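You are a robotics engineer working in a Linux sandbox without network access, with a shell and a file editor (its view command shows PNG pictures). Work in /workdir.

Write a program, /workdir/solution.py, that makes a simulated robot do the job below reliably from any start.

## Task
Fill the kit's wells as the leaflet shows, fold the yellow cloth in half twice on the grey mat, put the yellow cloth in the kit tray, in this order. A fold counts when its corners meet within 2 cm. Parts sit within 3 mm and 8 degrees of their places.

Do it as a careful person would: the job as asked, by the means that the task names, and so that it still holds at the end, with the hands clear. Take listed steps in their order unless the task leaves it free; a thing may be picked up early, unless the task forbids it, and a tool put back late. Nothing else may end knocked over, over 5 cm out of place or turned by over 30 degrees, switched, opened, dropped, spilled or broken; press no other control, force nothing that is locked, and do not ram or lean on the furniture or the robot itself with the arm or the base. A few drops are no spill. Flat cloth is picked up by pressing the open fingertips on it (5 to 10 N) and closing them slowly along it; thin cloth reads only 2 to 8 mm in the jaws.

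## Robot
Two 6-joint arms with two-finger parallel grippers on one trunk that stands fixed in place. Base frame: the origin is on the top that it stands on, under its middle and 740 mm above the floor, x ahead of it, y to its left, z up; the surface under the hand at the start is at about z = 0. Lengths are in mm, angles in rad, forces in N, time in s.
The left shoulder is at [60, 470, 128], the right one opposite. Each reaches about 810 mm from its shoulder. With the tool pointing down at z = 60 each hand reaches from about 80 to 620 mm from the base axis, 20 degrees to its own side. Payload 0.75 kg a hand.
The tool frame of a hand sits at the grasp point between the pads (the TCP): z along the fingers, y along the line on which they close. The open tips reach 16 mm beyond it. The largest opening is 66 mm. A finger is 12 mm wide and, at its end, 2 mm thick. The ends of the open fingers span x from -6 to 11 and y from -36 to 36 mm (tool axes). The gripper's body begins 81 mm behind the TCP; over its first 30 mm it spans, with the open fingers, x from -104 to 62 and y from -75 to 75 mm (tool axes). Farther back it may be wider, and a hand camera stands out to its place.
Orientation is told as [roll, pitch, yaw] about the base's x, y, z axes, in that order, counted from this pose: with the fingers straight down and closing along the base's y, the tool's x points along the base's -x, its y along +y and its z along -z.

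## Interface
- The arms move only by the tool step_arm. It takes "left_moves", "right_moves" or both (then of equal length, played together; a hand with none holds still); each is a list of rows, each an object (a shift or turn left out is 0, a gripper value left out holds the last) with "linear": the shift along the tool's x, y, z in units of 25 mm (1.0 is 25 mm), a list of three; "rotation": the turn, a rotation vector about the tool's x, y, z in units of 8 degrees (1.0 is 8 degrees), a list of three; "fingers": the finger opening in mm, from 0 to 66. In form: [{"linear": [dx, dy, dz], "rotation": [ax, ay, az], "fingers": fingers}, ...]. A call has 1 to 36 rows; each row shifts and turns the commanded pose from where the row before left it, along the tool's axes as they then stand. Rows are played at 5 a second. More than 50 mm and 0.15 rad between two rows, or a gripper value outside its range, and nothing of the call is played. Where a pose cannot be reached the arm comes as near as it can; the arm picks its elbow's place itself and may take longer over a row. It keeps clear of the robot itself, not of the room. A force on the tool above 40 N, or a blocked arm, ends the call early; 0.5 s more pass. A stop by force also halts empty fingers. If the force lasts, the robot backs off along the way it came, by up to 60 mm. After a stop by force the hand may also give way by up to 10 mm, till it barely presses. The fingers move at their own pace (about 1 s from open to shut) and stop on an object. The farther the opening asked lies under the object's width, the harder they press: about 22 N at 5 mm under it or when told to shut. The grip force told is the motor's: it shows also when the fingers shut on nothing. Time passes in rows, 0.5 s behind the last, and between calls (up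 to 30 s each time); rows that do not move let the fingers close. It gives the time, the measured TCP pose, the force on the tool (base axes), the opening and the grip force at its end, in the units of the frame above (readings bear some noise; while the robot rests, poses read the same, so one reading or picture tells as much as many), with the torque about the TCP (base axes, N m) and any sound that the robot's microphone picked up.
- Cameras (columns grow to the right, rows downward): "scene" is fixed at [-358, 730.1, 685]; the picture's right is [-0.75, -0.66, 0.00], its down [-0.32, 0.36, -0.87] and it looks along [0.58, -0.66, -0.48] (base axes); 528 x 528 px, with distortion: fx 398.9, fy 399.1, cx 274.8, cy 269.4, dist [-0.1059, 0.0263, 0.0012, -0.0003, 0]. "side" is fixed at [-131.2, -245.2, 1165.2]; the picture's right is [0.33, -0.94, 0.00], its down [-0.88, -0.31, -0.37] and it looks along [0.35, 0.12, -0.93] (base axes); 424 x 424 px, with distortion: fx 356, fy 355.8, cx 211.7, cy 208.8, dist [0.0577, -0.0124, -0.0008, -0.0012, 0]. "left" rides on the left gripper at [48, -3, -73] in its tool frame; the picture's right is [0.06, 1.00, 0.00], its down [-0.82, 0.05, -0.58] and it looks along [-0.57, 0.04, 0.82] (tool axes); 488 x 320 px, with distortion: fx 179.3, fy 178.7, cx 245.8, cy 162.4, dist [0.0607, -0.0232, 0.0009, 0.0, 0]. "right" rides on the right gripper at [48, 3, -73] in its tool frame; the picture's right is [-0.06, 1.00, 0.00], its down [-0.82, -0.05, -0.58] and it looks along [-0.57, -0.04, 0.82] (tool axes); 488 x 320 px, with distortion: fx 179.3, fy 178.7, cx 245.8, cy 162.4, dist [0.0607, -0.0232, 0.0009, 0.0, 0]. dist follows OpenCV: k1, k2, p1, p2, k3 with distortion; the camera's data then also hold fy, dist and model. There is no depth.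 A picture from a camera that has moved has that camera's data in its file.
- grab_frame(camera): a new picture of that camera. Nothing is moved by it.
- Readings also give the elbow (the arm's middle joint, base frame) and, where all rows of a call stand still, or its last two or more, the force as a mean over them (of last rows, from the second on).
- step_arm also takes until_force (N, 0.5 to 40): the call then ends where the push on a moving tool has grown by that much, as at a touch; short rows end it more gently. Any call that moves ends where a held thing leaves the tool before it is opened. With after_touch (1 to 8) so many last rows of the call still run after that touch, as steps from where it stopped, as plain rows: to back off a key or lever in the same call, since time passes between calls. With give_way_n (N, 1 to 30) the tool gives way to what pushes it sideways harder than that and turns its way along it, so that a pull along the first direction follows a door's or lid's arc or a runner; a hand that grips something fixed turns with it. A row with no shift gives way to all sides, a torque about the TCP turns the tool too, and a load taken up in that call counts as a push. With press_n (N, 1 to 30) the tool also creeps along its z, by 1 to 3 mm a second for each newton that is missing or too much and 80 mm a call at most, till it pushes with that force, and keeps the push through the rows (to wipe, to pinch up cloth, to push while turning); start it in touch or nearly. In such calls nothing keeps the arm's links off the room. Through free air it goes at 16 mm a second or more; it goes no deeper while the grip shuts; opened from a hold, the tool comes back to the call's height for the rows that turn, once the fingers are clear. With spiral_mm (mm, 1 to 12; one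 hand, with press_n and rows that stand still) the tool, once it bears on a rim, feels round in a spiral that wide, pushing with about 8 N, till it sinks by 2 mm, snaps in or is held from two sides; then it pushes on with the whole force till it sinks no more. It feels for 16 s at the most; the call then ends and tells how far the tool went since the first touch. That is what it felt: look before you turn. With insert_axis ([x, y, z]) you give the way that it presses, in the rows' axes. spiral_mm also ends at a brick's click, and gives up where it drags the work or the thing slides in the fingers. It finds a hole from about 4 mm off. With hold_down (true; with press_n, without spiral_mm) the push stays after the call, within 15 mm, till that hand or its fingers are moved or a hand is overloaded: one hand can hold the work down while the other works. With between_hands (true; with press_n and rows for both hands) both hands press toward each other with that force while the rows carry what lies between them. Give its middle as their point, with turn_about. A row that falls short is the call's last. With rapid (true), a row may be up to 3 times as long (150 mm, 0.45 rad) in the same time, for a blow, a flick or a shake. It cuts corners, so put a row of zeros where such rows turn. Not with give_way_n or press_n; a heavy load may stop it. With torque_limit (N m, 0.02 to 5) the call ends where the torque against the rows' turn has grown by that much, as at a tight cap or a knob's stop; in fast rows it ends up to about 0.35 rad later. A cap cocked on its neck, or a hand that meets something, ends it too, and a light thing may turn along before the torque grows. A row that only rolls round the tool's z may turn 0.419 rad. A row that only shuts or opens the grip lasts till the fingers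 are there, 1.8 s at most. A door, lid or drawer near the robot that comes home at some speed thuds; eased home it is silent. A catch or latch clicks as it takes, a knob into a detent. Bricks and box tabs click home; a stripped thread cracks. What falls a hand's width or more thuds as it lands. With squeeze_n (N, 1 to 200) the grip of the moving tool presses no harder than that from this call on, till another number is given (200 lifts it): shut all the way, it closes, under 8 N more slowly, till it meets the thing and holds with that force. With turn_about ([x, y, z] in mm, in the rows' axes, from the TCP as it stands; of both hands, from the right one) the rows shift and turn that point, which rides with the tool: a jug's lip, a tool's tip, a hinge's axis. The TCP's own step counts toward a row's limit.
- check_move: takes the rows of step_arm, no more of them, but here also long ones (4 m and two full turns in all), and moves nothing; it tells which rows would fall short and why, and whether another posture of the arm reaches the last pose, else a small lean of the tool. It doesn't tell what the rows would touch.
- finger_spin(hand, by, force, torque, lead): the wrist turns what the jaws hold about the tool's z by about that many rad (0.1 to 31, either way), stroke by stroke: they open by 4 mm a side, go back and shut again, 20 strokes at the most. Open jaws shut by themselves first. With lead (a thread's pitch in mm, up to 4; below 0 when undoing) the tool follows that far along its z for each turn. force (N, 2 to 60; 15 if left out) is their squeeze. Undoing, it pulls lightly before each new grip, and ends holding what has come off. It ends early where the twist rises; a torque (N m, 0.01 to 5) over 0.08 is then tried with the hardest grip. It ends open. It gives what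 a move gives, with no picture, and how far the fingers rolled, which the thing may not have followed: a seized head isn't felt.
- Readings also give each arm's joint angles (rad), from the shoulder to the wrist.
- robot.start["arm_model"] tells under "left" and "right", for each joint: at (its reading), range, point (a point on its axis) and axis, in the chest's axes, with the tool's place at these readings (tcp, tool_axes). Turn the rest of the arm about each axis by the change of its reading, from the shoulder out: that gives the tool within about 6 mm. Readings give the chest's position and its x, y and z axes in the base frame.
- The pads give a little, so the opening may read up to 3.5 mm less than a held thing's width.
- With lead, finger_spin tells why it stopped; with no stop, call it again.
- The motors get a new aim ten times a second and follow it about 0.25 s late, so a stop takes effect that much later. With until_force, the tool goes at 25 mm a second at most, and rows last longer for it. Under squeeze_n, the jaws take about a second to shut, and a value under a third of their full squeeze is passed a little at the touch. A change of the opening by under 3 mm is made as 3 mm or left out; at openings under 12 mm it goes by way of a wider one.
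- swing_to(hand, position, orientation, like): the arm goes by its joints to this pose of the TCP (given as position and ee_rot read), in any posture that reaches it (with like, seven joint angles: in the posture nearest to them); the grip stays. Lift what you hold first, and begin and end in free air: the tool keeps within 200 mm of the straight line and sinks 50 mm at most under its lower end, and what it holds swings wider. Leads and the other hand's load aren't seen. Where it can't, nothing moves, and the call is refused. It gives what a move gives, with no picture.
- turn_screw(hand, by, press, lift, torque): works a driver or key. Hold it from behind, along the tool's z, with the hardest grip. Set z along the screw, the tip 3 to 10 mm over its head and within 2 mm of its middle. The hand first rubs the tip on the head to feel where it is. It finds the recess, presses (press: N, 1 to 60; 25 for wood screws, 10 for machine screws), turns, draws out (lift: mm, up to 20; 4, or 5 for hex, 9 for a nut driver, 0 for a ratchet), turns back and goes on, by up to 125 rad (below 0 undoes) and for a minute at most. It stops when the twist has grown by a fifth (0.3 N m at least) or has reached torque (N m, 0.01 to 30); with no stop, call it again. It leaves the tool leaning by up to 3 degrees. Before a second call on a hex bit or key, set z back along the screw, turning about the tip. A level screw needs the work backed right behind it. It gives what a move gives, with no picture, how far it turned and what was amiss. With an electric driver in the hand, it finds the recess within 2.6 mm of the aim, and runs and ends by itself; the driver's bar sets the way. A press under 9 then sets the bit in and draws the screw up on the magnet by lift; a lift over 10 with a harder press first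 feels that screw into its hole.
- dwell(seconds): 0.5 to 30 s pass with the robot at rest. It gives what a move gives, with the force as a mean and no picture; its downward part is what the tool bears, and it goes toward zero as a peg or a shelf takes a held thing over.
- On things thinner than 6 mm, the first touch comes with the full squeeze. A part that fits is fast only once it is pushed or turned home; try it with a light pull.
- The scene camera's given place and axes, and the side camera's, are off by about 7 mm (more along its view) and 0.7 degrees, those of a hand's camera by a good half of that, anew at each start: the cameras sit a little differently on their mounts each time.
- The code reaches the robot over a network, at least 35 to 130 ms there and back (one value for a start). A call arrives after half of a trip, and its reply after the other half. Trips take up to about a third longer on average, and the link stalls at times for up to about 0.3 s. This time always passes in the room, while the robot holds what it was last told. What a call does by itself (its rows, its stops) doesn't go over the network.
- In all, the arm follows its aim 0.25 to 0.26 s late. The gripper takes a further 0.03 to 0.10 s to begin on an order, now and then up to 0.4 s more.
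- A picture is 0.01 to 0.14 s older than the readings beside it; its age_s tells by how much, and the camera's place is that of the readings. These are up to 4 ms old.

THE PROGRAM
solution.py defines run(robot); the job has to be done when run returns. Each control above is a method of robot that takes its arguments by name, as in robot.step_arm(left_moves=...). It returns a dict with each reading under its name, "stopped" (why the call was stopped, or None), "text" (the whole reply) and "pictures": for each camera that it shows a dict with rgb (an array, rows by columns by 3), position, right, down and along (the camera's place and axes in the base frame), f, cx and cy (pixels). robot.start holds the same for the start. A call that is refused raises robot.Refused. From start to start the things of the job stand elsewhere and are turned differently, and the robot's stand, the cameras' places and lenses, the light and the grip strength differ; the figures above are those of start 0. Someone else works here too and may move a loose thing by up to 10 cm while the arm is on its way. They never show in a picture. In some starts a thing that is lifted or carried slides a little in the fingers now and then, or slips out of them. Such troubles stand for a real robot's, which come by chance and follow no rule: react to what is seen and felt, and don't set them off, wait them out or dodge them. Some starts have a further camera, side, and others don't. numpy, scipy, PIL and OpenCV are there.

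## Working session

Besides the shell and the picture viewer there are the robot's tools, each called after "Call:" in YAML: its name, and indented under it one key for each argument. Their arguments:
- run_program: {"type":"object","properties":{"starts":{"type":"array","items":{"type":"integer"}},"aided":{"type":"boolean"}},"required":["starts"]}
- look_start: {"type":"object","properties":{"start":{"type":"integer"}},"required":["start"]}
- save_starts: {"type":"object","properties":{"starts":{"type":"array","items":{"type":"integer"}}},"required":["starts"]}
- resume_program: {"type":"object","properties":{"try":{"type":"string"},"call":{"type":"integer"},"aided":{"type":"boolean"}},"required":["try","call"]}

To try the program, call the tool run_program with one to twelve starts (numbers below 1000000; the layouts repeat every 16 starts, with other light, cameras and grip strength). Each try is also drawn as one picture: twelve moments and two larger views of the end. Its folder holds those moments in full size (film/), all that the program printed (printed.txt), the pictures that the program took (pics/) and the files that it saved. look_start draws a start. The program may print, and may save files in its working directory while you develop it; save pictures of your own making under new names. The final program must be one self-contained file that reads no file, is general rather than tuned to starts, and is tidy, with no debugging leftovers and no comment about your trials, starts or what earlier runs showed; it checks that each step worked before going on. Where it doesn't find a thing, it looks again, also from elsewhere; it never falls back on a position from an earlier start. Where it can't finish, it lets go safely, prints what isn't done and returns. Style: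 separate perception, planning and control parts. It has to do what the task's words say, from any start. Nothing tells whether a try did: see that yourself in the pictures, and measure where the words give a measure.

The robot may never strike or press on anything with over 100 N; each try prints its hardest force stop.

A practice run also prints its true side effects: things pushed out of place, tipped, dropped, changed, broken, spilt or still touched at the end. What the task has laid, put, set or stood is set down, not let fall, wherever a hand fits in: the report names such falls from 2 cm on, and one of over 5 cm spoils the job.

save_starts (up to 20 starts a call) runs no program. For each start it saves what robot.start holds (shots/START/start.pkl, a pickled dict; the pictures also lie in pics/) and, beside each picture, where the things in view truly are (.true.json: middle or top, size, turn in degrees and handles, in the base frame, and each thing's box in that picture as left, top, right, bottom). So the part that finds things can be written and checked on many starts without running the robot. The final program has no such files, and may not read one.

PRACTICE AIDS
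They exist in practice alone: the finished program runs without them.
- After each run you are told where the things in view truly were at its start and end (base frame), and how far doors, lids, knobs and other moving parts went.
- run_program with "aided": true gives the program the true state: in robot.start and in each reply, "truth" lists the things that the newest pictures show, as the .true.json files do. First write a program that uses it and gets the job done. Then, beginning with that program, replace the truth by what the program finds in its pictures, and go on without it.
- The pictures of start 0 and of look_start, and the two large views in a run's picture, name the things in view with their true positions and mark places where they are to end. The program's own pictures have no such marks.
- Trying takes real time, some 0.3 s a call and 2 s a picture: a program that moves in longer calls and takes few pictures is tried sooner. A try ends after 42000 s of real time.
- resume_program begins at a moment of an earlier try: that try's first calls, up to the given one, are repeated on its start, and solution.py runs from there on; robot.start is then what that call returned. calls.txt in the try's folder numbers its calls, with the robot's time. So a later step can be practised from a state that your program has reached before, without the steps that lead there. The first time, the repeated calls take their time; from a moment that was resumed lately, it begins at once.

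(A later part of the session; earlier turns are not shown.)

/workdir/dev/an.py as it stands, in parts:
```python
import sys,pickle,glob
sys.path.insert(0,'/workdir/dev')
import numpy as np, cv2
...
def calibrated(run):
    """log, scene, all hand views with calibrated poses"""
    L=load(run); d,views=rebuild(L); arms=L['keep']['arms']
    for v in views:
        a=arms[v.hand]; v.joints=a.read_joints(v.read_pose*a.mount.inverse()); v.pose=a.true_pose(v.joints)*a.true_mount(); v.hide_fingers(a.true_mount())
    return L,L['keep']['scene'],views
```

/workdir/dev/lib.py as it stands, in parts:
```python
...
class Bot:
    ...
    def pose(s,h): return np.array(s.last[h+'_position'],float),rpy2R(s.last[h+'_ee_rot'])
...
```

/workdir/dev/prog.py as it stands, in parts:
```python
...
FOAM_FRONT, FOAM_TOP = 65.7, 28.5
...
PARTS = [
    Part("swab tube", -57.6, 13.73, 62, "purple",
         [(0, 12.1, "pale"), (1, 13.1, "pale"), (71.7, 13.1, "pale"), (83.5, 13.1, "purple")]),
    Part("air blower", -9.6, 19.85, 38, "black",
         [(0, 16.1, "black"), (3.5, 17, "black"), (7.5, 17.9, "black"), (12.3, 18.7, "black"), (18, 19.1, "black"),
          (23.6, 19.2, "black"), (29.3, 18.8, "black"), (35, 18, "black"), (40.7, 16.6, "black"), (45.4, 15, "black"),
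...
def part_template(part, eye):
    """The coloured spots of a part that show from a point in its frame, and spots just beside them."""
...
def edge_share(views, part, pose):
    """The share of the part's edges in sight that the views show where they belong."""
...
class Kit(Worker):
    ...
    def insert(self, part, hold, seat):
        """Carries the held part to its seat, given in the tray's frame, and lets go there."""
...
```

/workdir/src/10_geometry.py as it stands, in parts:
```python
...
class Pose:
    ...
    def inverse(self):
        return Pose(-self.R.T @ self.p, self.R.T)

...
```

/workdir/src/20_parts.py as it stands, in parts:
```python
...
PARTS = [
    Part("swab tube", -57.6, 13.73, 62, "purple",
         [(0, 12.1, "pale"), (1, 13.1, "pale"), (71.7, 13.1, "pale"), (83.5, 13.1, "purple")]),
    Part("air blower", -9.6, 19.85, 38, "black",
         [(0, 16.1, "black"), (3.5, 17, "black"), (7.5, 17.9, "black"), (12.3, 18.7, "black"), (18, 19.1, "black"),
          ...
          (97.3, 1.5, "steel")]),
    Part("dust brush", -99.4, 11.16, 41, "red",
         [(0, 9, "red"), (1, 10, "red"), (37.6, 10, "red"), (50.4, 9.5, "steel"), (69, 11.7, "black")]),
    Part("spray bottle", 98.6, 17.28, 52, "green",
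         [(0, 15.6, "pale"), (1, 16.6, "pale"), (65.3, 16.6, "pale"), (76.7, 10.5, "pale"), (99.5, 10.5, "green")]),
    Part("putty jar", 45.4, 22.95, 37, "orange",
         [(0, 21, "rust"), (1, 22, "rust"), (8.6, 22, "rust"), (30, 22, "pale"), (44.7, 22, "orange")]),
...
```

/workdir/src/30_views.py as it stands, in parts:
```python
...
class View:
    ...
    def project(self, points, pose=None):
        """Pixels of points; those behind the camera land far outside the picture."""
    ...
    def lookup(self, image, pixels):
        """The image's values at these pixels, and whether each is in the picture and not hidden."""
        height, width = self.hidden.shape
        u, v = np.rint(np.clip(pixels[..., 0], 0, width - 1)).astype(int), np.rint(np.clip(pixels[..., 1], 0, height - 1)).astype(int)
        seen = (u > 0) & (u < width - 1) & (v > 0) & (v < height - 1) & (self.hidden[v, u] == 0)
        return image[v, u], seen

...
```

```bash
cd /workdir && sed -n 125,195p src/40_find_parts.py; sed -n 1,95p src/30_views.py
```

```text
    for _ in range(4):
        best = places[scores.argmax()]
        guess = Pose(at_height(best, scene.floor_at(best)))
        near = sorted((view for view in views if shows_colours([view], part, guess)[1] >= 5), key=lambda view: norm(view.pose.p - guess.p))
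        pose = near and fit_resting_part(near[:5], part, guess, reach=8)
        if pose:
            return pose
        scores[norm(places - best) < 30] = -np.inf
    return None


# The ways in which a part that has fallen is first taken to lean or lie.
POSTURES = [placed(0, 0, yaw, tilt * DEG) for tilt, count in ((0, 1), (30, 7), (60, 11), (93, 16)) for yaw in np.arange(count) * 2 * np.pi / count]


def edge_share(views, part, pose):
    """The share of the part's edges in sight that the views show where they belong."""
    shown, in_sight = 0, 20
    for view in views:
        camera = pose.inverse() * view.pose
        in_sight += view.lookup(view.hidden, view.project(part_edges(part, camera.p).points, camera))[1].sum()
        shown += (abs(part_sighter(part)(view, camera, 2).misses(view, camera)) < 0.8).sum()
    return shown / in_sight


def nearest_views(views, spot):
    return sorted((view for view in views if view.lookup(view.hidden, view.project(spot))[1]), key=lambda view: norm(view.pose.p - spot))[:4]


def fit_fallen_part(views, part, scene, spot):
    """Poses that may be the part's if its mark is near a spot: upright and the likeliest postures, each refined on grids and then by its edges."""
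    def moves_of(pose):
        return lambda x: scene.let_down(part, pose * Pose(part.mark_middle).nudged(np.r_[x, 0]) * Pose(-part.mark_middle))

    def best_near(pose, shifts, turns):
        poses = list(map(moves_of(pose), grid(shifts, shifts, shifts, turns, turns)))
        scores = part_likeness(views, part, poses, by_edges=True)
        return scores.max(), poses[scores.argmax()]

    guesses = [best_near(posture.shifted(spot - posture(part.mark_middle)), np.arange(-15, 16, 5), [0]) for posture in POSTURES]
    for pose, play in [(guesses[0][1], 1e-4)] + [(pose, 1) for _, pose in sorted(guesses, key=lambda guess: -guess[0])[:12]]:
        for step in (4, 3, 2):
            pose = best_near(pose, [-step, 0, step], np.arange(-2, 3) * 2.5 * step * play * DEG)[1]
        yield track(views, part_sighter(part), moves_of(pose), [4, 4, 4, 0.1 * play, 0.1 * play], (4, 3, 2))[0]


def search_fallen_part(views, part, scene, least):
    """Looks for a part that may stand, lean or lie anywhere on the table or the tray; None if no fit reaches the least share."""
    spots, votes, fits = grid(np.arange(20, 640, 8), np.arange(-660, 260, 8), np.arange(10, 130, 10)), 0, [(least, None)]
    spots = spots[np.all([norm(spots[:, :2] - [x, y]) > radius + 15 for x, y, radius, _ in ROBOT_FOOTPRINTS], 0)]
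    for view in views:
        fine, coarse = (cv2.GaussianBlur(view.colour(part.mark), (0, 0), part.radius * share) for share in (0.25, 1))
        votes = votes + np.multiply(*view.lookup(fine - 0.6 * coarse - 0.4, view.project(spots)))
    for _ in range(4):
        spot = spots[votes.argmax()]
        votes[norm((spots - spot) * [1, 1, 0.5]) < 35] = -np.inf
        near = nearest_views(views, spot)
        if len(near) > 1 and max(share for share, _ in fits) < 0.55:
            fits += [(edge_share(near, part, pose) * shows_colours(near, part, pose)[0] * (1 if pose.leans else 1.2), pose)
                     for pose in fit_fallen_part(near, part, scene, spot)]
    LOG("fits", [(round(share, 2), pose.p.round(), round(pose.tilt / DEG), round(bearing(pose.R[:, 2]) / DEG)) for share, pose in sorted(fits[1:], key=lambda fit: -fit[0])[:4]])
    pose = max(fits, key=lambda fit: fit[0])[1]
    return pose and scene.let_down(part, placed(*pose.p[:2], bearing(pose.R[:, 2]), pose.tilt * pose.leans).shifted(pose.p[2] * Z))


def search_lost_part(views, part, scene, least):
    """Looks for a part as standing on the table, and if its edges don't bear that out, in any other posture."""
    pose = search_part(views, part, scene)
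    if pose and edge_share(nearest_views(views, pose(part.mark_middle)), part, pose) > 0.38:
        return pose
    return search_fallen_part(views, part, scene, least)


# ======================================================================================
# Perception: pictures
# ======================================================================================

class View:
    """A picture with its lens and the best known pose of its camera."""

    def __init__(self, picture):
        self.rgb = np.asarray(picture["rgb"], np.float32)
        self.focal = np.array([picture["f"], picture.get("fy", picture["f"])], float)
        self.centre = np.array([picture["cx"], picture["cy"]], float)
        self.distortion = np.array(picture.get("dist", np.zeros(5)), float)
        axes = Rotation.from_matrix(np.array([picture["right"], picture["down"], picture["along"]]).T)
        self.pose = self.read_pose = Pose(picture["position"], axes.as_matrix())
        self.hidden = np.zeros(self.rgb.shape[:2], np.uint8)
        self.hand = self.joints = self.gap = None
        self._colours = {}

    def project(self, points, pose=None):
        """Pixels of points; those behind the camera land far outside the picture."""
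        local = (pose or self.pose).inverse()(points)
        depth = np.maximum(local[..., 2], 1e-3)
        x, y = local[..., 0] / depth, local[..., 1] / depth
        k1, k2, p1, p2, k3 = self.distortion
        bx, by = np.clip(x, -2, 2), np.clip(y, -2, 2)
        r2 = np.minimum(x * x + y * y, 3.2)
        gain = 1 + r2 * (k1 + r2 * (k2 + r2 * k3))
        return self.centre + self.focal * np.stack([x * gain + 2 * p1 * bx * by + p2 * (r2 + 2 * bx * bx),
                                                    y * gain + p1 * (r2 + 2 * by * by) + 2 * p2 * bx * by], -1)

    def hide(self, points, pose=None, border=3):
        """Marks the outline of a convex thing as hiding what lies behind it."""
        pixels = np.clip(self.project(points, pose), -3000, 3000).astype(np.int32)
        hull = cv2.convexHull(pixels)
        cv2.fillConvexPoly(self.hidden, hull, 1)
        cv2.polylines(self.hidden, [hull], True, 1, 2 * border)

    def hide_small(self, points, radius):
        """Marks balls of this radius round the points as hiding what lies behind them."""
        depths = self.pose.inverse()(points)[:, 2]
        for pixel, depth in zip(self.project(points[depths > 30]), depths[depths > 30]):
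            cv2.circle(self.hidden, tuple(np.clip(pixel, -999, 999).astype(int).tolist()), int(self.focal[0] * radius / depth) + 1, 1, -1)

    def hide_fingers(self, mount, border=3, least_x=-np.inf):
        """Starts the hidden area anew with the hand's fingers, as far as they lie beyond least_x."""
        self.hidden = np.zeros_like(self.hidden)
        for side, piece in itertools.product((1, -1), np.maximum(FINGER_PIECES, [least_x, -np.inf, -np.inf])):
            self.hide((piece + self.gap / 2 * Y) * [1, side, 1], mount, border)

    def lookup(self, image, pixels):
        """The image's values at these pixels, and whether each is in the picture and not hidden."""
        height, width = self.hidden.shape
        u, v = np.rint(np.clip(pixels[..., 0], 0, width - 1)).astype(int), np.rint(np.clip(pixels[..., 1], 0, height - 1)).astype(int)
        seen = (u > 0) & (u < width - 1) & (v > 0) & (v < height - 1) & (self.hidden[v, u] == 0)
        return image[v, u], seen

    @property
    def balanced(self):
        """The picture with its colour cast and brightness taken out, the grey mat being 1."""
        if "balanced" not in self._colours:
            colours, seen = self.lookup(self.rgb, self.project(grid(range(0, 440, 15), range(-500, 380, 15), [0])))
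            grey = seen & (np.ptp(colours, axis=1) < 0.25 * colours.max(1)) & (colours.mean(1) > 70)
            samples = colours[grey & (colours.max(1) < 248)], colours[grey]
            mat = next((np.median(sample, 0) for sample in samples if len(sample) > 20), np.array([135, 135, 145]))
            self._colours["balanced"] = (self.rgb / mat).astype(np.float32)
        return self._colours["balanced"]

    @property
    def yellowness(self):
        """About 1 on the cloth and 0 on the mat, and in proportion where the two blend."""
        r, g, b = np.moveaxis(self.balanced, -1, 0)
        light = cv2.GaussianBlur((r + g + b) / 3, (0, 0), 1.5) + 0.1
        return cv2.GaussianBlur((g - b - 2 * np.maximum(r - g - 0.35 * light, 0) - 2 * np.maximum(g - r - 0.1 * light, 0)) / light, (0, 0), 0.5)

    def colour(self, name):
        """A map from -1 to 1 of how much each pixel is of the named colour; "not blue" and such work too."""
        if name.startswith("not "):
            return -self.colour(name[4:])
        if name not in self._colours:
            r, g, b = np.moveaxis(cv2.GaussianBlur(self.balanced, (0, 0), 0.7), -1, 0)
            light = (r + g + b) / 3
            tests = COLOURS[name](r / (light + 0.1), g / (light + 0.1), b / (light + 0.1), light)
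            self._colours[name] = np.clip(np.min(tests, 0) / 0.08, -1, 1).astype(np.float32)
        return self._colours[name]


# Each colour is a list of tests that must be positive, on the shares of r, g and b and on the lightness.
COLOURS = {
    "blue": lambda r, g, b, light: [b - r - 0.33, g - r - 0.08, b - g, light - 0.3],
    "wood": lambda r, g, b, light: [r - b - 0.22, 0.7 - (r - b), light - 0.75],
    "mat": lambda r, g, b, light: [0.16 - abs(r - b), 0.16 - abs(g - b), light - 0.62, 1.28 - light],
    "white": lambda r, g, b, light: [0.3 - abs(r - b), light - 1.28],
    "dark": lambda r, g, b, light: [0.3 - abs(r - b), 0.58 - light],
```

```bash
cd /workdir && for f in runs/04[01]_start*/log.txt; do echo "== $f"; grep -E "RESULT (second fold|smooth|stow)|(smooth|stow) pinch" $f | cut -c1-175 | sed -E 's/^\[[0-9]+ [0-9]+s\] //'; done; grep -n "smooth" -A14 old/04[01]*/55_cloth_plans.py | sed -n 1,60p | cut -c1-200; ls old
```

```text
== runs/040_start151/log.txt
RESULT second fold pairs [5, 7, 9, 12, 14, 16] C [[-106, -85, 1], [-120, -76, 3], [-119, -80, 5], [-114, -86, 6]] 24.0 | seen 25 [148, 150, 152, 156] 1.3 4.7 ok
smooth pinch [[-117, -70, 1], [-130, -61, 4], [-129, -65, 5], [-117, -71, 8]] [[0, 0, 9]] [3.0] 29.0
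RESULT smooth pairs [4, 14, 16, 18, 31, 33] C [[-124, -67, 1], [-137, -58, 4], [-135, -61, 6], [-108, -75, 6]] 32.0 | seen 25 [143, 146, 160, 164] 7.6 12.3 not
RESULT second fold pairs [3, 5, 7, 10, 15, 16] C [[-96, -106, 1], [-104, -104, 6], [-110, -101, 6], [-108, -100, 8]] 20.0 | seen 25 [148, 150, 152, 158] 3.4 7.0 ok
smooth pinch [[-118, -77, 1], [-125, -73, 6], [-132, -70, 6], [-129, -70, 8]] [[0, 0, 6]] [3.3] 29.0
RESULT smooth pairs [2, 5, 7, 11, 16, 17] C [[-121, -78, 1], [-129, -73, 6], [-134, -68, 6], [-132, -69, 7]] 16.0 | seen 25 [146, 149, 152, 159] 5.8 7.2 not
== runs/040_start152/log.txt
RESULT second fold pairs [4, 16, 18, 25, 40, 42] C [[-94, -97, 5], [-105, -83, 1], [-129, -75, 1], [-95, -96, 1]] 25.0 | seen 26 [143, 145, 169, 177] 12.9 22.8 not
== runs/040_start153/log.txt
== runs/040_start154/log.txt
RESULT second fold pairs [4, 6, 6, 8, 8, 8] C [[-107, -92, 7], [-107, -90, 1], [-113, -90, 2], [-114, -88, 5]] 19.0 | seen 25 [149, 149, 152, 153] 0.6 3.4 ok
smooth pinch [[-113, -76, 5], [-121, -69, 1], [-128, -70, 2], [-128, -67, 5]] [[0, 0, 5]] [3.8] 28.0
RESULT smooth pairs [6, 7, 9, 18, 23, 25] C [[-113, -75, 2], [-128, -66, 1], [-135, -66, 1], [-134, -62, 6]] 21.0 | seen 25 [146, 146, 155, 156] 4.6 9.5 not
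== runs/040_start155/log.txt
RESULT second fold pairs [5, 5, 5, 11, 11, 15] C [[-109, -95, 6], [-100, -96, 1], [-110, -96, 1], [-114, -93, 4]] 16.0 | seen 25 [147, 150, 152, 154] 2.4 2.9 ok
smooth pinch [[-103, -88, 3], [-117, -74, 1], [-127, -74, 1], [-131, -69, 3]] [[0, 0, 7]] [3.3] 35.0
RESULT smooth pairs [6, 10, 15, 20, 29, 34] C [[-105, -88, 3], [-120, -75, 1], [-130, -73, 1], [-134, -70, 4]] 19.0 | seen 26 [143, 150, 161, 164] 8.8 15.8 not
RESULT second fold pairs [6, 6, 10, 11, 16, 16] C [[-106, -99, 5], [-105, -94, 1], [-115, -93, 2], [-120, -91, 3]] 21.0 | seen 25 [149, 149, 150, 160] 2.4 6.5 not
== runs/040_start156/log.txt
RESULT second fold pairs [4, 7, 15, 15, 20, 21] C [[-110, -86, 5], [-93, -97, 1], [-100, -98, 2], [-112, -88, 2]] 21.0 | seen 25 [145, 151, 152, 159] 4.2 8.8 not
RESULT second fold pairs [4, 7, 7, 14, 16, 20] C [[-107, -94, 5], [-92, -92, 1], [-106, -94, 1], [-112, -90, 2]] 18.0 | seen 25 [146, 151, 151, 152] 3.2 3.3 ok
smooth pinch [[-131, -69, 4], [-116, -69, 1], [-130, -70, 1], [-134, -65, 2]] [[0, 0, 6]] [4.0] 24.0
RESULT smooth pairs [3, 6, 6, 13, 13, 17] C [[-131, -73, 5], [-119, -73, 1], [-131, -73, 2], [-135, -68, 3]] 17.0 | seen 25 [147, 150, 150, 152] 2.6 2.3 ok
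stow pinch [[-109, -80, 5], [-113, -73, 1], [-125, -73, 2], [-128, -68, 3]] [[0, 0, 6]] [3.4] 35.0
RESULT stow pairs [5, 5, 8, 39, 42, 46] C [[-103, -81, 5], [-134, -57, 5], [-138, -58, 7], [-140, -53, 8]] 23.0 | seen 26 [143, 146, 164, 170] 10.0 20.9 not
== runs/040_start157/log.txt
RESULT second fold pairs [4, 6, 8, 12, 13, 16] C [[-94, -101, 1], [-106, -99, 4], [-109, -101, 6], [-103, -98, 9]] 18.0 | seen 25 [151, 151, 152, 154] 1.6 3.5 ok
smooth pinch [[-118, -73, 1], [-130, -67, 4], [-134, -69, 5], [-128, -68, 9]] [[0, 0, 8]] [4.5] 23.0
RESULT smooth pairs [4, 5, 7, 12, 13, 16] C [[-123, -72, 1], [-134, -66, 4], [-137, -67, 6], [-131, -66, 8]] 16.0 | seen 25 [149, 152, 152, 152] 0.8 4.9 ok
== runs/040_start158/log.txt
RESULT second fold pairs [3, 7, 8, 17, 18, 20] C [[-114, -86, 9], [-100, -92, 1], [-117, -87, 2], [-117, -84, 8]] 17.0 | seen 25 [147, 150, 154, 156] 3.6 5.1 ok
smooth pinch [[-129, -69, 10], [-115, -75, 1], [-131, -69, 2], [-131, -66, 8]] [[0, 0, 8]] [4.0] 23.0
RESULT smooth pairs [5, 7, 9, 17, 18, 20] C [[-128, -71, 10], [-114, -76, 1], [-131, -72, 2], [-131, -68, 8]] 15.0 | seen 25 [147, 149, 155, 155] 3.8 5.1 ok
RESULT second fold pairs [4, 5, 8, 16, 19, 22] C [[-90, -101, 1], [-92, -100, 5], [-109, -90, 4], [-94, -96, 6]] 23.0 | seen 26 [148, 153, 154, 159] 4.6 12.7 not
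== runs/040_start159/log.txt
RESULT second fold pairs [4, 5, 6, 8, 10, 11] C [[-110, -90, 10], [-106, -86, 1], [-111, -88, 2], [-113, -88, 8]] 13.0 | seen 25 [147, 148, 151, 152] 1.8 2.3 ok
smooth pinch [[-128, -71, 10], [-123, -67, 1], [-129, -68, 2], [-130, -69, 8]] [[0, 0, 7]] [3.6] 23.0
RESULT smooth pairs [4, 5, 6, 8, 10, 10] C [[-128, -75, 10], [-124, -71, 1], [-129, -73, 2], [-131, -73, 8]] 14.0 | seen 25 [147, 147, 149, 150] 1.3 1.7 ok
stow pinch [[-126, -72, 10], [-123, -68, 1], [-128, -69, 2], [-129, -70, 8]] [[0, 0, 6]] [4.4] 23.0
RESULT stow pairs [2, 3, 7, 9, 9, 9] C [[-133, -68, 14], [-132, -66, 5], [-134, -65, 6], [-135, -66, 13]] 17.0 | seen 24 [146, 147, 147, 150] 1.4 1.6 ok
RESULT second fold pairs [5, 7, 8, 13, 13, 17] C [[-109, -84, 8], [-98, -87, 1], [-111, -86, 1], [-114, -84, 4]] 18.0 | seen 25 [147, 150, 151, 155] 3.0 3.0 ok
smooth pinch [[-128, -67, 7], [-119, -72, 1], [-130, -70, 1], [-133, -67, 4]] [[0, 0, 7]] [3.6] 24.0
RESULT smooth pairs [4, 7, 8, 11, 12, 14] C [[-130, -66, 8], [-122, -71, 1], [-133, -69, 1], [-136, -66, 4]] 17.0 | seen 25 [146, 148, 151, 152] 2.6 3.3 ok
stow pinch [[-125, -68, 7], [-117, -73, 1], [-128, -71, 1], [-131, -68, 4]] [[0, 0, 7]] [4.0] 26.0
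RESULT stow pairs [5, 5, 6, 7, 10, 10] C [[-137, -57, 13], [-133, -61, 5], [-138, -59, 6], [-141, -56, 9]] 18.0 | seen 24 [145, 146, 150, 151] 1.9 2.9 ok
== runs/040_start160/log.txt
RESULT second fold pairs [5, 7, 8, 9, 10, 14] C [[-106, -92, 1], [-112, -87, 4], [-119, -90, 6], [-113, -90, 8]] 16.0 | seen 25 [148, 149, 152, 155] 1.9 2.5 ok
smooth pinch [[-121, -68, 1], [-128, -62, 4], [-135, -64, 5], [-130, -65, 8]] [[0, 0, 7]] [3.6] 26.0
RESULT smooth pairs [4, 5, 6, 10, 12, 15] C [[-121, -74, 1], [-129, -69, 4], [-134, -70, 6], [-129, -71, 8]] 15.0 | seen 25 [147, 150, 151, 151] 0.7 3.0 ok
RESULT second fold pairs [5, 5, 9, 11, 11, 13] C [[-92, -93, 1], [-103, -91, 1], [-105, -95, 2], [-102, -99, 4]] 17.0 | seen 25 [146, 151, 152, 154] 2.5 4.1 ok
smooth pinch [[-119, -70, 1], [-130, -67, 1], [-130, -71, 2], [-128, -76, 4]] [[0, 0, 6]] [4.4] 25.0
RESULT smooth pairs [4, 5, 10, 10, 10, 11] C [[-121, -71, 1], [-132, -68, 1], [-131, -72, 2], [-130, -76, 4]] 16.0 | seen 25 [147, 150, 151, 153] 1.8 3.1 ok
stow pinch [[-119, -72, 1], [-129, -69, 1], [-128, -73, 2], [-126, -77, 4]] [[0, 0, 7]] [3.6] 23.0
RESULT stow pairs [2, 3, 5, 7, 8, 9] C [[-130, -67, 5], [-138, -64, 5], [-137, -64, 7], [-136, -66, 9]] 19.0 | seen 24 [146, 148, 148, 149] 1.0 2.5 ok
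== runs/040_start161/log.txt
RESULT second fold pairs [5, 7, 8, 9, 14, 16] C [[-104, -98, 5], [-91, -94, 1], [-100, -93, 1], [-107, -98, 1]] 27.0 | seen 25 [146, 151, 152, 152] 2.6 3.2 ok
smooth pinch [[-130, -72, 6], [-118, -70, 1], [-128, -68, 1], [-134, -72, 2]] [[0, 0, 6]] [3.6] 30.0
RESULT smooth pairs [4, 6, 7, 9, 10, 13] C [[-134, -65, 7], [-126, -64, 1], [-135, -62, 1], [-138, -64, 3]] 17.0 | seen 25 [147, 149, 150, 152] 2.3 3.0 ok
== runs/040_start162/log.txt
RESULT second fold pairs [4, 6, 9, 12, 12, 14] C [[-110, -96, 6], [-102, -89, 1], [-114, -90, 1], [-115, -93, 3]] 17.0 | seen 25 [147, 151, 153, 153] 1.6 2.6 ok
smooth pinch [[-132, -71, 6], [-123, -66, 1], [-135, -66, 1], [-135, -69, 3]] [[0, 0, 7]] [4.1] 22.0
RESULT smooth pairs [4, 5, 8, 10, 11, 12] C [[-130, -75, 7], [-122, -71, 1], [-133, -71, 1], [-134, -73, 4]] 15.0 | seen 25 [148, 150, 151, 152] 0.6 2.7 ok
stow pinch [[-126, -77, 7], [-119, -74, 1], [-129, -73, 1], [-130, -75, 4]] [[0, 0, 8]] [3.7] 20.0
RESULT stow pairs [3, 3, 5, 6, 7, 8] C [[-141, -61, 10], [-137, -60, 5], [-143, -59, 6], [-144, -60, 9]] 17.0 | seen 24 [146, 147, 149, 150] 1.7 2.0 ok
RESULT second fold pairs [4, 8, 9, 12, 13, 17] C [[-100, -103, 8], [-91, -108, 1], [-105, -105, 2], [-108, -104, 4]] 21.0 | seen 25 [146, 149, 152, 152] 2.6 3.9 ok
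smooth pinch [[-101, -88, 5], [-114, -77, 1], [-127, -73, 2], [-129, -71, 4]] [[0, 0, 6]] [5.3] 36.0
RESULT smooth pairs [5, 13, 17, 17, 30, 34] C [[-101, -92, 5], [-115, -82, 1], [-128, -79, 2], [-131, -76, 4]] 18.0 | seen 26 [143, 149, 159, 163] 7.3 13.0 not
== runs/041_start163/log.txt
RESULT second fold pairs [8, 11, 13, 18, 18, 24] C [[-92, -106, 9], [-94, -83, 1], [-100, -92, 2], [-102, -98, 7]] 29.0 | seen 25 [146, 147, 151, 154] 3.0 6.3 ok
smooth pinch [[-123, -78, 9], [-122, -56, 1], [-130, -64, 2], [-132, -70, 7]] [[0, 0, 11]] [3.4] 27.0
RESULT smooth pairs [7, 10, 12, 16, 17, 23] C [[-108, -86, 9], [-110, -64, 1], [-116, -72, 3], [-116, -78, 6]] 31.0 | seen 25 [145, 147, 151, 154] 3.8 7.5 not
== runs/041_start164/log.txt
RESULT second fold pairs [4, 8, 9, 15, 15, 17] C [[-103, -98, 8], [-108, -85, 1], [-115, -87, 2], [-115, -88, 6]] 26.0 | seen 26 [147, 151, 154, 158] 3.8 8.6 ok
smooth pinch [[-112, -79, 6], [-124, -62, 1], [-132, -62, 1], [-130, -63, 7]] [[0, 0, 3]] [4.0] 29.0
RESULT smooth pairs [6, 6, 8, 23, 27, 28] C [[-116, -75, 6], [-131, -58, 1], [-137, -57, 1], [-136, -57, 7]] 22.0 | seen 25 [145, 147, 154, 161] 4.7 13.8 not
== runs/041_start165/log.txt
RESULT second fold pairs [3, 6, 7, 11, 15, 16] C [[-106, -92, 6], [-91, -93, 1], [-102, -90, 1], [-107, -93, 4]] 20.0 | seen 25 [148, 149, 152, 152] 1.2 2.3 ok
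smooth pinch [[-130, -75, 6], [-116, -78, 1], [-127, -74, 1], [-131, -75, 4]] [[0, 0, 9]] [3.6] 21.0
RESULT smooth pairs [4, 4, 4, 11, 11, 14] C [[-132, -68, 6], [-123, -73, 1], [-134, -69, 2], [-136, -68, 5]] 14.0 | seen 25 [147, 150, 150, 151] 0.9 2.4 ok
stow pinch [[-130, -72, 6], [-120, -76, 1], [-131, -72, 1], [-132, -71, 5]] [[0, 0, 6]] [3.8] 24.0
RESULT stow pairs [4, 6, 6, 6, 8, 10] C [[-139, -65, 11], [-135, -69, 5], [-140, -65, 5], [-143, -64, 10]] 17.0 | seen 24 [147, 147, 147, 149] 0.6 1.4 ok
== runs/041_start166/log.txt
RESULT second fold pairs [2, 7, 7, 19, 19, 25] C [[-97, -94, 1], [-114, -89, 6], [-119, -84, 5], [-113, -87, 7]] 32.0 | seen 25 [147, 147, 158, 159] 4.4 11.9 ok
smooth pinch [[-117, -64, 1], [-132, -53, 6], [-135, -47, 5], [-121, -57, 6]] [[0, 0, 3]] [4.4] 33.0
RESULT smooth pairs [6, 9, 13, 15, 17, 21] C [[-124, -75, 1], [-135, -66, 7], [-137, -60, 7], [-122, -68, 7]] 34.0 | seen 24 [141, 146, 150, 158] 6.6 9.1 not
RESULT second fold pairs [5, 6, 8, 9, 9, 10] C [[-105, -94, 1], [-112, -91, 4], [-114, -94, 7], [-105, -92, 7]] 23.0 | seen 25 [146, 149, 152, 155] 2.1 4.4 ok
smooth pinch [[-116, -73, 1], [-123, -69, 5], [-124, -72, 8], [-109, -72, 7]] [[0, 0, 4]] [3.6] 27.0
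RESULT smooth pairs [4, 9, 10, 12, 17, 18] C [[-127, -65, 1], [-134, -61, 5], [-135, -63, 8], [-117, -64, 7]] 29.0 | seen 24 [146, 147, 147, 151] 1.0 2.6 ok
stow pinch [[-135, -67, 1], [-141, -63, 7], [-141, -66, 10], [-115, -70, 6]] [[0, 0, 6]] [2.1] 36.0
RESULT stow pairs [3, 9, 12, 30, 34, 36] C [[-151, -52, 5], [-156, -48, 12], [-158, -46, 14], [-122, -52, 10]] 39.0 | seen 25 [145, 147, 149, 170] 6.9 4.2 not
== runs/041_start167/log.txt
RESULT second fold pairs [4, 10, 11, 16, 19, 19] C [[-108, -92, 11], [-93, -96, 1], [-108, -92, 1], [-108, -96, 11]] 19.0 | seen 25 [147, 150, 151, 152] 2.2 3.4 ok
smooth pinch [[-134, -65, 11], [-122, -68, 1], [-137, -62, 1], [-136, -66, 10]] [[0, 0, 8]] [5.5] 18.0
RESULT smooth pairs [9, 10, 12, 15, 16, 16] C [[-127, -76, 12], [-122, -77, 1], [-136, -71, 1], [-135, -75, 10]] 25.0 | seen 25 [147, 148, 150, 161] 3.7 3.9 not
RESULT second fold pairs [2, 5, 6, 10, 11, 12] C [[-119, -87, 12], [-112, -83, 4], [-121, -83, 8], [-122, -84, 10]] 19.0 | seen 25 [148, 149, 151, 155] 2.0 2.8 ok
smooth pinch [[-133, -69, 12], [-125, -66, 4], [-134, -65, 8], [-135, -65, 10]] [[0, 0, 6]] [5.3] 20.0
RESULT smooth pairs [2, 5, 6, 9, 11, 11] C [[-136, -69, 12], [-128, -67, 5], [-137, -65, 8], [-138, -65, 10]] 19.0 | seen 25 [148, 149, 150, 152] 1.2 2.8 ok
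stow pinch [[-130, -72, 12], [-123, -70, 4], [-131, -68, 8], [-132, -68, 10]] [[0, 0, 7]] [5.3] 18.0
RESULT stow pairs [2, 3, 4, 6, 9, 9] C [[-134, -66, 17], [-129, -66, 9], [-134, -64, 13], [-135, -64, 15]] 18.0 | seen 24 [146, 147, 149, 149] 1.3 1.5 ok
== runs/041_start168/log.txt
RESULT second fold pairs [5, 5, 6, 7, 9, 10] C [[-108, -89, 10], [-107, -91, 1], [-112, -89, 1], [-111, -91, 6]] 13.0 | seen 25 [149, 149, 151, 153] 2.0 2.0 ok
smooth pinch [[-127, -70, 10], [-125, -71, 1], [-130, -69, 1], [-130, -72, 6]] [[0, 0, 8]] [4.6] 21.0
RESULT smooth pairs [5, 5, 6, 7, 8, 8] C [[-128, -75, 9], [-127, -76, 1], [-131, -74, 1], [-132, -77, 6]] 14.0 | seen 25 [149, 149, 151, 152] 2.1 1.8 ok
RESULT second fold pairs [1, 3, 4, 12, 13, 14] C [[-104, -104, 5], [-91, -103, 1], [-102, -106, 2], [-104, -104, 4]] 18.0 | seen 25 [148, 150, 151, 151] 2.4 3.1 ok
smooth pinch [[-135, -65, 5], [-122, -68, 1], [-133, -69, 2], [-135, -66, 4]] [[0, 0, 6]] [5.4] 22.0
RESULT smooth pairs [2, 3, 5, 10, 11, 12] C [[-126, -83, 6], [-115, -84, 1], [-125, -86, 2], [-126, -84, 4]] 16.0 | seen 25 [147, 150, 150, 152] 2.5 1.9 ok
stow pinch [[-132, -68, 6], [-122, -71, 1], [-132, -71, 2], [-133, -68, 4]] [[0, 0, 6]] [3.8] 24.0
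RESULT stow pairs [1, 2, 4, 5, 7, 8] C [[-143, -52, 10], [-137, -55, 5], [-142, -54, 7], [-143, -53, 9]] 17.0 | seen 24 [145, 147, 147, 149] 2.0 1.9 ok
== runs/041_start169/log.txt
RESULT second fold pairs [7, 25, 25, 27, 32, 32] C [[-90, -92, 1], [-87, -69, 9], [-110, -88, 16], [-108, -89, 22]] 22.0 | seen 25 [147, 151, 151, 151] 2.1 3.8 ok
smooth pinch [[-116, -70, 1], [-107, -47, 10], [-133, -62, 17], [-130, -64, 23]] [[0, 0, 8]] [3.4] 23.0
RESULT smooth pairs [7, 25, 26, 27, 30, 30] C [[-119, -73, 1], [-110, -50, 10], [-134, -65, 19], [-130, -66, 25]] 25.0 | seen 25 [148, 150, 150, 152] 1.3 6.7 ok
== runs/041_start170/log.txt
RESULT second fold pairs [5, 5, 5, 11, 13, 16] C [[-105, -96, 6], [-94, -100, 1], [-105, -98, 1], [-109, -97, 3]] 20.0 | seen 25 [145, 152, 153, 153] 2.9 3.9 ok
smooth pinch [[-130, -68, 6], [-122, -74, 1], [-132, -70, 1], [-135, -68, 3]] [[0, 0, 9]] [4.4] 23.0
RESULT smooth pairs [4, 7, 8, 10, 11, 13] C [[-130, -75, 7], [-124, -81, 1], [-135, -79, 2], [-136, -76, 4]] 12.0 | seen 25 [145, 150, 151, 155] 3.1 2.6 ok
RESULT second fold pairs [5, 5, 6, 14, 14, 18] C [[-104, -96, 5], [-90, -99, 1], [-105, -98, 1], [-108, -95, 2]] 22.0 | seen 25 [146, 149, 150, 153] 3.5 2.9 ok
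smooth pinch [[-131, -62, 6], [-120, -67, 1], [-134, -65, 1], [-135, -61, 3]] [[0, 0, 7]] [4.9] 22.0
RESULT smooth pairs [4, 6, 6, 11, 14, 16] C [[-131, -69, 6], [-122, -73, 1], [-135, -71, 2], [-136, -67, 3]] 16.0 | seen 25 [146, 148, 148, 154] 3.4 2.9 ok
stow pinch [[-128, -65, 6], [-121, -70, 1], [-134, -68, 2], [-134, -63, 4]] [[0, 0, 6]] [4.9] 21.0
RESULT stow pairs [4, 5, 6, 7, 7, 9] C [[-136, -62, 10], [-133, -65, 5], [-140, -64, 6], [-139, -61, 8]] 20.0 | seen 24 [145, 146, 148, 152] 3.3 2.6 ok
== runs/041_start171/log.txt
RESULT second fold pairs [3, 13, 23, 25, 36, 38] C [[-91, -102, 6], [-110, -86, 1], [-121, -80, 2], [-92, -100, 4]] 26.0 | seen 26 [144, 145, 165, 168] 10.9 17.7 no
== runs/041_start172/log.txt
== runs/041_start173/log.txt
RESULT second fold pairs [5, 5, 7, 12, 16, 16] C [[-103, -103, 6], [-92, -105, 1], [-108, -101, 1], [-108, -105, 4]] 17.0 | seen 25 [148, 149, 151, 152] 2.5 2.8 ok
smooth pinch [[-131, -68, 7], [-125, -71, 1], [-139, -65, 1], [-139, -68, 5]] [[0, 0, 10]] [3.8] 21.0
RESULT smooth pairs [6, 7, 12, 14, 15, 15] C [[-119, -86, 8], [-117, -87, 1], [-131, -82, 1], [-130, -86, 5]] 16.0 | seen 25 [146, 149, 150, 158] 3.2 3.2 ok
stow pinch [[-117, -68, 7], [-121, -66, 1], [-134, -58, 1], [-133, -62, 6]] [[0, 0, 4]] [3.4] 26.0
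RESULT stow pairs [5, 7, 8, 25, 29, 30] C [[-112, -72, 11], [-134, -64, 5], [-138, -59, 6], [-139, -61, 11]] 27.0 | seen 25 [142, 145, 154, 159] 5.8 11.1 not
== runs/041_start174/log.txt
RESULT second fold pairs [5, 7, 8, 10, 14, 16] C [[-111, -94, 7], [-100, -87, 1], [-110, -88, 1], [-115, -90, 6]] 20.0 | seen 25 [147, 149, 152, 153] 1.7 2.1 ok
smooth pinch [[-131, -74, 7], [-121, -69, 1], [-131, -69, 1], [-134, -71, 6]] [[0, 0, 7]] [3.4] 27.0
RESULT smooth pairs [5, 5, 7, 9, 10, 12] C [[-134, -68, 7], [-127, -65, 1], [-136, -65, 1], [-138, -64, 6]] 15.0 | seen 25 [145, 148, 150, 152] 1.8 1.7 ok
stow pinch [[-130, -70, 7], [-123, -67, 1], [-132, -66, 1], [-133, -66, 6]] [[0, 0, 7]] [3.4] 25.0
RESULT stow pairs [4, 5, 7, 7, 7, 9] C [[-132, -67, 11], [-134, -63, 5], [-138, -62, 6], [-138, -62, 11]] 17.0 | seen 24 [145, 147, 148, 150] 1.2 1.9 ok
RESULT second fold pairs [2, 9, 10, 11, 11, 15] C [[-112, -91, 13], [-104, -95, 1], [-114, -93, 2], [-114, -92, 4]] 17.0 | seen 25 [146, 151, 151, 152] 1.5 3.4 ok
smooth pinch [[-126, -69, 14], [-118, -74, 1], [-128, -71, 2], [-129, -70, 3]] [[0, 0, 8]] [3.4] 23.0
RESULT smooth pairs [2, 9, 10, 11, 11, 15] C [[-135, -65, 13], [-127, -70, 1], [-137, -67, 2], [-137, -66, 4]] 15.0 | seen 25 [147, 151, 151, 151] 1.1 3.5 ok
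stow pinch [[-125, -68, 14], [-119, -73, 1], [-128, -71, 1], [-128, -69, 4]] [[0, 0, 7]] [3.6] 21.0
RESULT stow pairs [3, 5, 6, 12, 15, 15] C [[-134, -68, 20], [-132, -71, 5], [-137, -71, 6], [-137, -69, 8]] 20.0 | seen 24 [144, 146, 149, 150] 2.2 2.3 ok
old/040/55_cloth_plans.py:269:            yield from self.second_folds(outline) if folds == 1 else self.stows(outline) if made[-1] in ("smooth", "stow") else self.smoothings(outline)
old/040/55_cloth_plans.py-270-            yield from self.shifts(outline, (STRIP_PLACES, PACKET_PLACES)[folds - 1][0](BEHIND_FOLD))
old/040/55_cloth_plans.py-271-        elif outline.has_folds(0, np.clip(1.5 * (len(made) - 7), 0, 12)):
old/040/55_cloth_plans.py-272-            yield from self.first_folds(outline)
old/040/55_cloth_plans.py-273-        if spoilt or not folds:
old/040/55_cloth_plans.py-274-            yield from self.opening_moves(outline, made, left_at)
old/040/55_cloth_plans.py-275-
old/040/55_cloth_plans.py-276-    def opening_moves(self, outline, made, left_at):
old/040/55_cloth_plans.py-277-        pulled, slid, share = in_a_row(made, "pull"), in_a_row(made, "slide"), outline.area / CLOTH_SIDE ** 2
old/040/55_cloth_plans.py-278-        if (in_a_row(made, "spread") and share > 0.75) or (0 < slid < 3 and share < 0.95):
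old/040/55_cloth_plans.py-279-            way = 1 if made[-1].endswith("near") else -1
old/040/55_cloth_plans.py-280-            for sign in (1, -1):
old/040/55_cloth_plans.py-281-                yield from itertools.islice(self.unrollings(outline, sign * way), 1)
old/040/55_cloth_plans.py-282-        pulls = self.pulls(outline, left_at[-1] if pulled else np.inf)
old/040/55_cloth_plans.py-283-        if len(made) < 2 or (share > 0.9 and pulled < 4):
--
old/040/55_cloth_plans.py:415:    def smoothings(self, outline):
old/040/55_cloth_plans.py-416-        """Moves that draw the packet a little way over the mat, so that its layers even out and tucked corners open."""
old/040/55_cloth_plans.py-417-        place = gate_of(self.scene) * Pose([-55, -10, 0])
old/040/55_cloth_plans.py-418-        way = [Stop(place([x, 0, z]), -place.R[:, 0], 12 * DEG, level=z < 20) for x, z in ((-20, 28), (0, 10))]
old/040/55_cloth_plans.py:419:        return self.clasps("smooth", outline, way, place(BEHIND_FOLD))
old/040/55_cloth_plans.py-420-
old/040/55_cloth_plans.py-421-    def stows(self, outline):
old/040/55_cloth_plans.py-422-        """Moves that draw the packet over the rim into the tray's bay."""
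old/040/55_cloth_plans.py-423-        gate, tray = gate_of(self.scene), self.scene.tray
old/040/55_cloth_plans.py-424-        way = [Stop(gate([x, 0, z]), -gate.R[:, 0]) for x, z in ((-25, 53), (40, 58))]
old/040/55_cloth_plans.py-425-        way += [Stop(tray(point), tray.R @ heading(turn * DEG), level=point[2] < 40) for point, turn in
old/040/55_cloth_plans.py-426-                (((-42, 55, 58), 75), ((-38, -10, 48), 90), ((-34, -42, 30), 90), ((-32, -62, TRAY_FLOOR + 10), 90))]
old/040/55_cloth_plans.py-427-        return self.clasps("stow", outline, way, at_height(tray(-32 * X), 0))
old/040/55_cloth_plans.py-428-
old/040/55_cloth_plans.py-429-
old/040/55_cloth_plans.py-430-def cloth_lookouts(arm, spot, spread):
old/040/55_cloth_plans.py-431-    """Tool poses from which a hand's camera sees the table round a spot, strip by strip, from as nearly above as it can."""
old/040/55_cloth_plans.py-432-    toward = np.sign(arm.shoulder[1])
old/040/55_cloth_plans.py-433-    poses = []
--
old/041/55_cloth_plans.py:140:# How far from the packet's free end the inner finger stands to clasp its fold, and how high that is lifted to smooth it.
old/041/55_cloth_plans.py-141-CLASP_REACH, SMOOTHING_HEIGHT = 131, 55
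old/041/55_cloth_plans.py-142-# Where the folded edge is laid, the best place first, and the way there: x in that place's frame, z, and a swerve in degrees.
old/041/55_cloth_plans.py-143-STRIP_PLACES = [placed(x, y, -37 * DEG) * Pose(50 * X) for x, y in ((210, 112), (212, 124), (198, 112), (200, 126), (225, 124))]
old/041/55_cloth_plans.py-144-STRIP_WAY = [(-178, 155, 0), (-158, 129, 0), (-113, 117, 0), (-22, 26, 0), (0, 7, 0)]
old/041/55_cloth_plans.py-145-PACKET_PLACES = [placed(x, y, yaw * DEG) for x, y, yaw in ((182, 58, -128), (190, 55, -135), (172, 72, -135), (195, 70, -128), (172, 58, -150))]
old/041/55_cloth_plans.py-146-PACKET_WAY = [(-190, 155, -20), (-170, 129, -20), (-133, 116, 0), (-48, 25, 0), (-30, 11, 0), (0, 9, 0)]
old/041/55_cloth_plans.py-147-BEHIND_FOLD = -57 * X
old/041/55_cloth_plans.py-148-OPENING_PLACE = np.array([230.0, 140.0, 0.0])
old/041/55_cloth_plans.py-149-
old/041/55_cloth_plans.py-150-
old/041/55_cloth_plans.py-151-@dataclass
old/041/55_cloth_plans.py-152-class Move:
old/041/55_cloth_plans.py-153-    """Something to do with the cloth: the hands' sweeps, where its middle will lie then, and how hard the fingertips press at first."""
old/041/55_cloth_plans.py-154-    kind: str
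--
old/041/55_cloth_plans.py:270:            yield from {STRIP: self.second_folds, PACKET: self.smoothings, NEAT_PACKET: self.stows}[form](outline)
old/041/55_cloth_plans.py-271-            yield from self.shifts(outline, (STRIP_PLACES if form == STRIP else PACKET_PLACES)[0](BEHIND_FOLD))
old/041/55_cloth_plans.py-272-        elif outline.has_form(SHEET, np.clip(1.5 * (len(made) - 7), 0, 12)):
old/041/55_cloth_plans.py-273-            yield from self.first_folds(outline)
old/041/55_cloth_plans.py-274-        if spoilt or form == SHEET:
old/041/55_cloth_plans.py-275-            yield from self.opening_moves(outline, made, left_at)
old/041/55_cloth_plans.py-276-
old/041/55_cloth_plans.py-277-    def opening_moves(self, outline, made, left_at):
032
033
034
035
037
038
039
040
041
042
044
045_src
058_src
059_src
060_before_src
45_scoop.py
55_scoop.py
84_scoop.py
final_045.py
```

```bash
cd /workdir && cat > /tmp/seen.py <<'E'
import sys,re,os; sys.path.insert(0,'/workdir/dev')
from an import *
def mark(views,part,pose):
    agree=[]
    for view in views:
        for colour,points in part_template(part,pose.inverse()(view.pose.p))[::2]:
            if colour!=part.mark: continue
            values,seen=view.lookup(view.colour(colour),view.project(pose(points)))
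            agree.extend(values[seen&(pose(points)[:,2]>FOAM_TOP)]>0)
    return round(np.sum(agree)/max(len(agree),1),2),len(agree)
rows=[]
for f in sorted(glob.glob('/workdir/runs/0[46][034]_start*/log.pkl')):
    run=f.split('/')[-2]
    try: L,sc,views=calibrated(run)
    except Exception as e: print(run,'x',e); continue
    by={v.index:v for v in views}
    for l in open(f[:-3]+'txt'):
        m=re.match(r'\[(\d+) \d+s\] seen ([a-z ]+) ([\d.]+) (\d+)',l)
        if not m or int(m.group(1)) not in by: continue
        v=by[int(m.group(1))]; part=next(p for p in PARTS if p.name==m.group(2)); seat=sc.tray*part.well
        neg=[(p.name[:3],mark([v],p,sc.tray*p.well),round(edge_share([v],p,sc.tray*p.well),2)) for p in PARTS[PARTS.index(part)+1:] if p.mark=='black']
        rows.append((part.name,run[4:],m.group(3),m.group(4),mark([v],part,seat),round(edge_share([v],part,seat),2),neg))
for r in sorted(rows):
    if r[0] in('air blower','dust brush','swab tube'): print(*r)
for n in ('spray bottle','putty jar'): print(n,[(r[4],r[5]) for r in rows if r[0]==n])
E
python3 /tmp/seen.py 2>&1 | sed 's/np.float64//g' | cut -c1-700
```

```text
air blower start153 1.0 41 ((0.98), 42) 0.16 []
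air blower start192 1.0 42 ((1.0), 41) 0.4 []
air blower start196 1.0 40 ((0.98), 40) 0.27 []
air blower start199 1.0 42 ((1.0), 42) 0.32 []
air blower start204 1.0 39 ((0.97), 39) 0.1 []
air blower start230 1.0 41 ((0.95), 41) 0.2 []
air blower start235 1.0 41 ((1.0), 40) 0.34 []
air blower start236 0.98 40 ((0.98), 40) 0.09 []
dust brush start153 1.0 15 ((1.0), 5) 0.12 []
dust brush start187 1.0 30 ((1.0), 9) 0.25 []
dust brush start192 1.0 18 ((0.78), 9) 0.22 []
dust brush start193 1.0 9 ((0.0), 0) 0.34 []
dust brush start194 1.0 9 ((0.0), 0) 0.28 []
dust brush start196 1.0 14 ((1.0), 4) 0.1 []
dust brush start198 1.0 12 ((1.0), 3) 0.18 []
dust brush start200 1.0 11 ((1.0), 3) 0.25 []
dust brush start203 1.0 30 ((1.0), 9) 0.24 []
dust brush start204 0.56 9 ((0.0), 0) 0.22 []
dust brush start205 1.0 16 ((1.0), 5) 0.27 []
dust brush start207 1.0 14 ((1.0), 4) 0.34 []
dust brush start209 1.0 9 ((0.0), 0) 0.21 []
dust brush start210 1.0 9 ((0.0), 0) 0.29 []
dust brush start230 0.94 16 ((1.0), 6) 0.13 []
dust brush start235 1.0 13 ((1.0), 4) 0.22 []
dust brush start236 0.78 9 ((0.0), 0) 0.07 []
swab tube start153 1.0 9 ((1.0), 9) 0.43 [('air', ((0.23), 30), (0.1))]
swab tube start187 1.0 9 ((1.0), 9) 0.39 [('air', ((0.2), 30), (0.11))]
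swab tube start190 1.0 9 ((1.0), 9) 0.44 [('air', ((0.3), 27), (0.12))]
swab tube start192 1.0 9 ((1.0), 9) 0.2 [('air', ((0.13), 30), (0.17))]
swab tube start195 1.0 9 ((1.0), 9) 0.51 [('air', ((0.27), 30), (0.14))]
swab tube start196 1.0 9 ((1.0), 9) 0.1 [('air', ((0.21), 33), (0.06))]
swab tube start198 1.0 9 ((1.0), 9) 0.07 [('air', ((0.21), 33), (0.08))]
swab tube start199 1.0 9 ((1.0), 9) 0.33 [('air', ((0.2), 30), (0.06))]
swab tube start200 1.0 9 ((1.0), 9) 0.1 [('air', ((0.23), 22), (0.06))]
swab tube start201 1.0 9 ((1.0), 9) 0.47 [('air', ((0.2), 25), (0.09))]
swab tube start203 1.0 9 ((1.0), 9) 0.51 [('air', ((0.14), 21), (0.09))]
swab tube start204 1.0 13 ((1.0), 13) 0.1 [('air', ((0.21), 34), (0.12))]
swab tube start205 0.93 15 ((0.8), 15) 0.1 [('air', ((0.28), 40), (0.06))]
swab tube start206 1.0 9 ((1.0), 9) 0.55 [('air', ((0.22), 23), (0.07))]
swab tube start207 1.0 9 ((1.0), 9) 0.1 [('air', ((0.19), 31), (0.11))]
swab tube start230 1.0 9 ((1.0), 9) 0.29 [('air', ((0.21), 33), (0.06))]
swab tube start235 1.0 9 ((1.0), 9) 0.35 [('air', ((0.17), 24), (0.06))]
swab tube start236 0.93 15 ((0.6), 15) 0.15 [('air', ((0.3), 43), (0.02))]
spray bottle [(((1.0), 24), (0.4)), (((1.0), 9), (0.45)), (((0.96), 24), (0.11)), (((1.0), 9), (0.17)), (((1.0), 9), (0.1)), (((1.0), 9), (0.4))]
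putty jar [(((1.0), 9), (0.1)), (((1.0), 9), (0.25)), (((1.0), 9), (0.32)), (((1.0), 9), (0.12)), (((1.0), 9), (0.32))]
```

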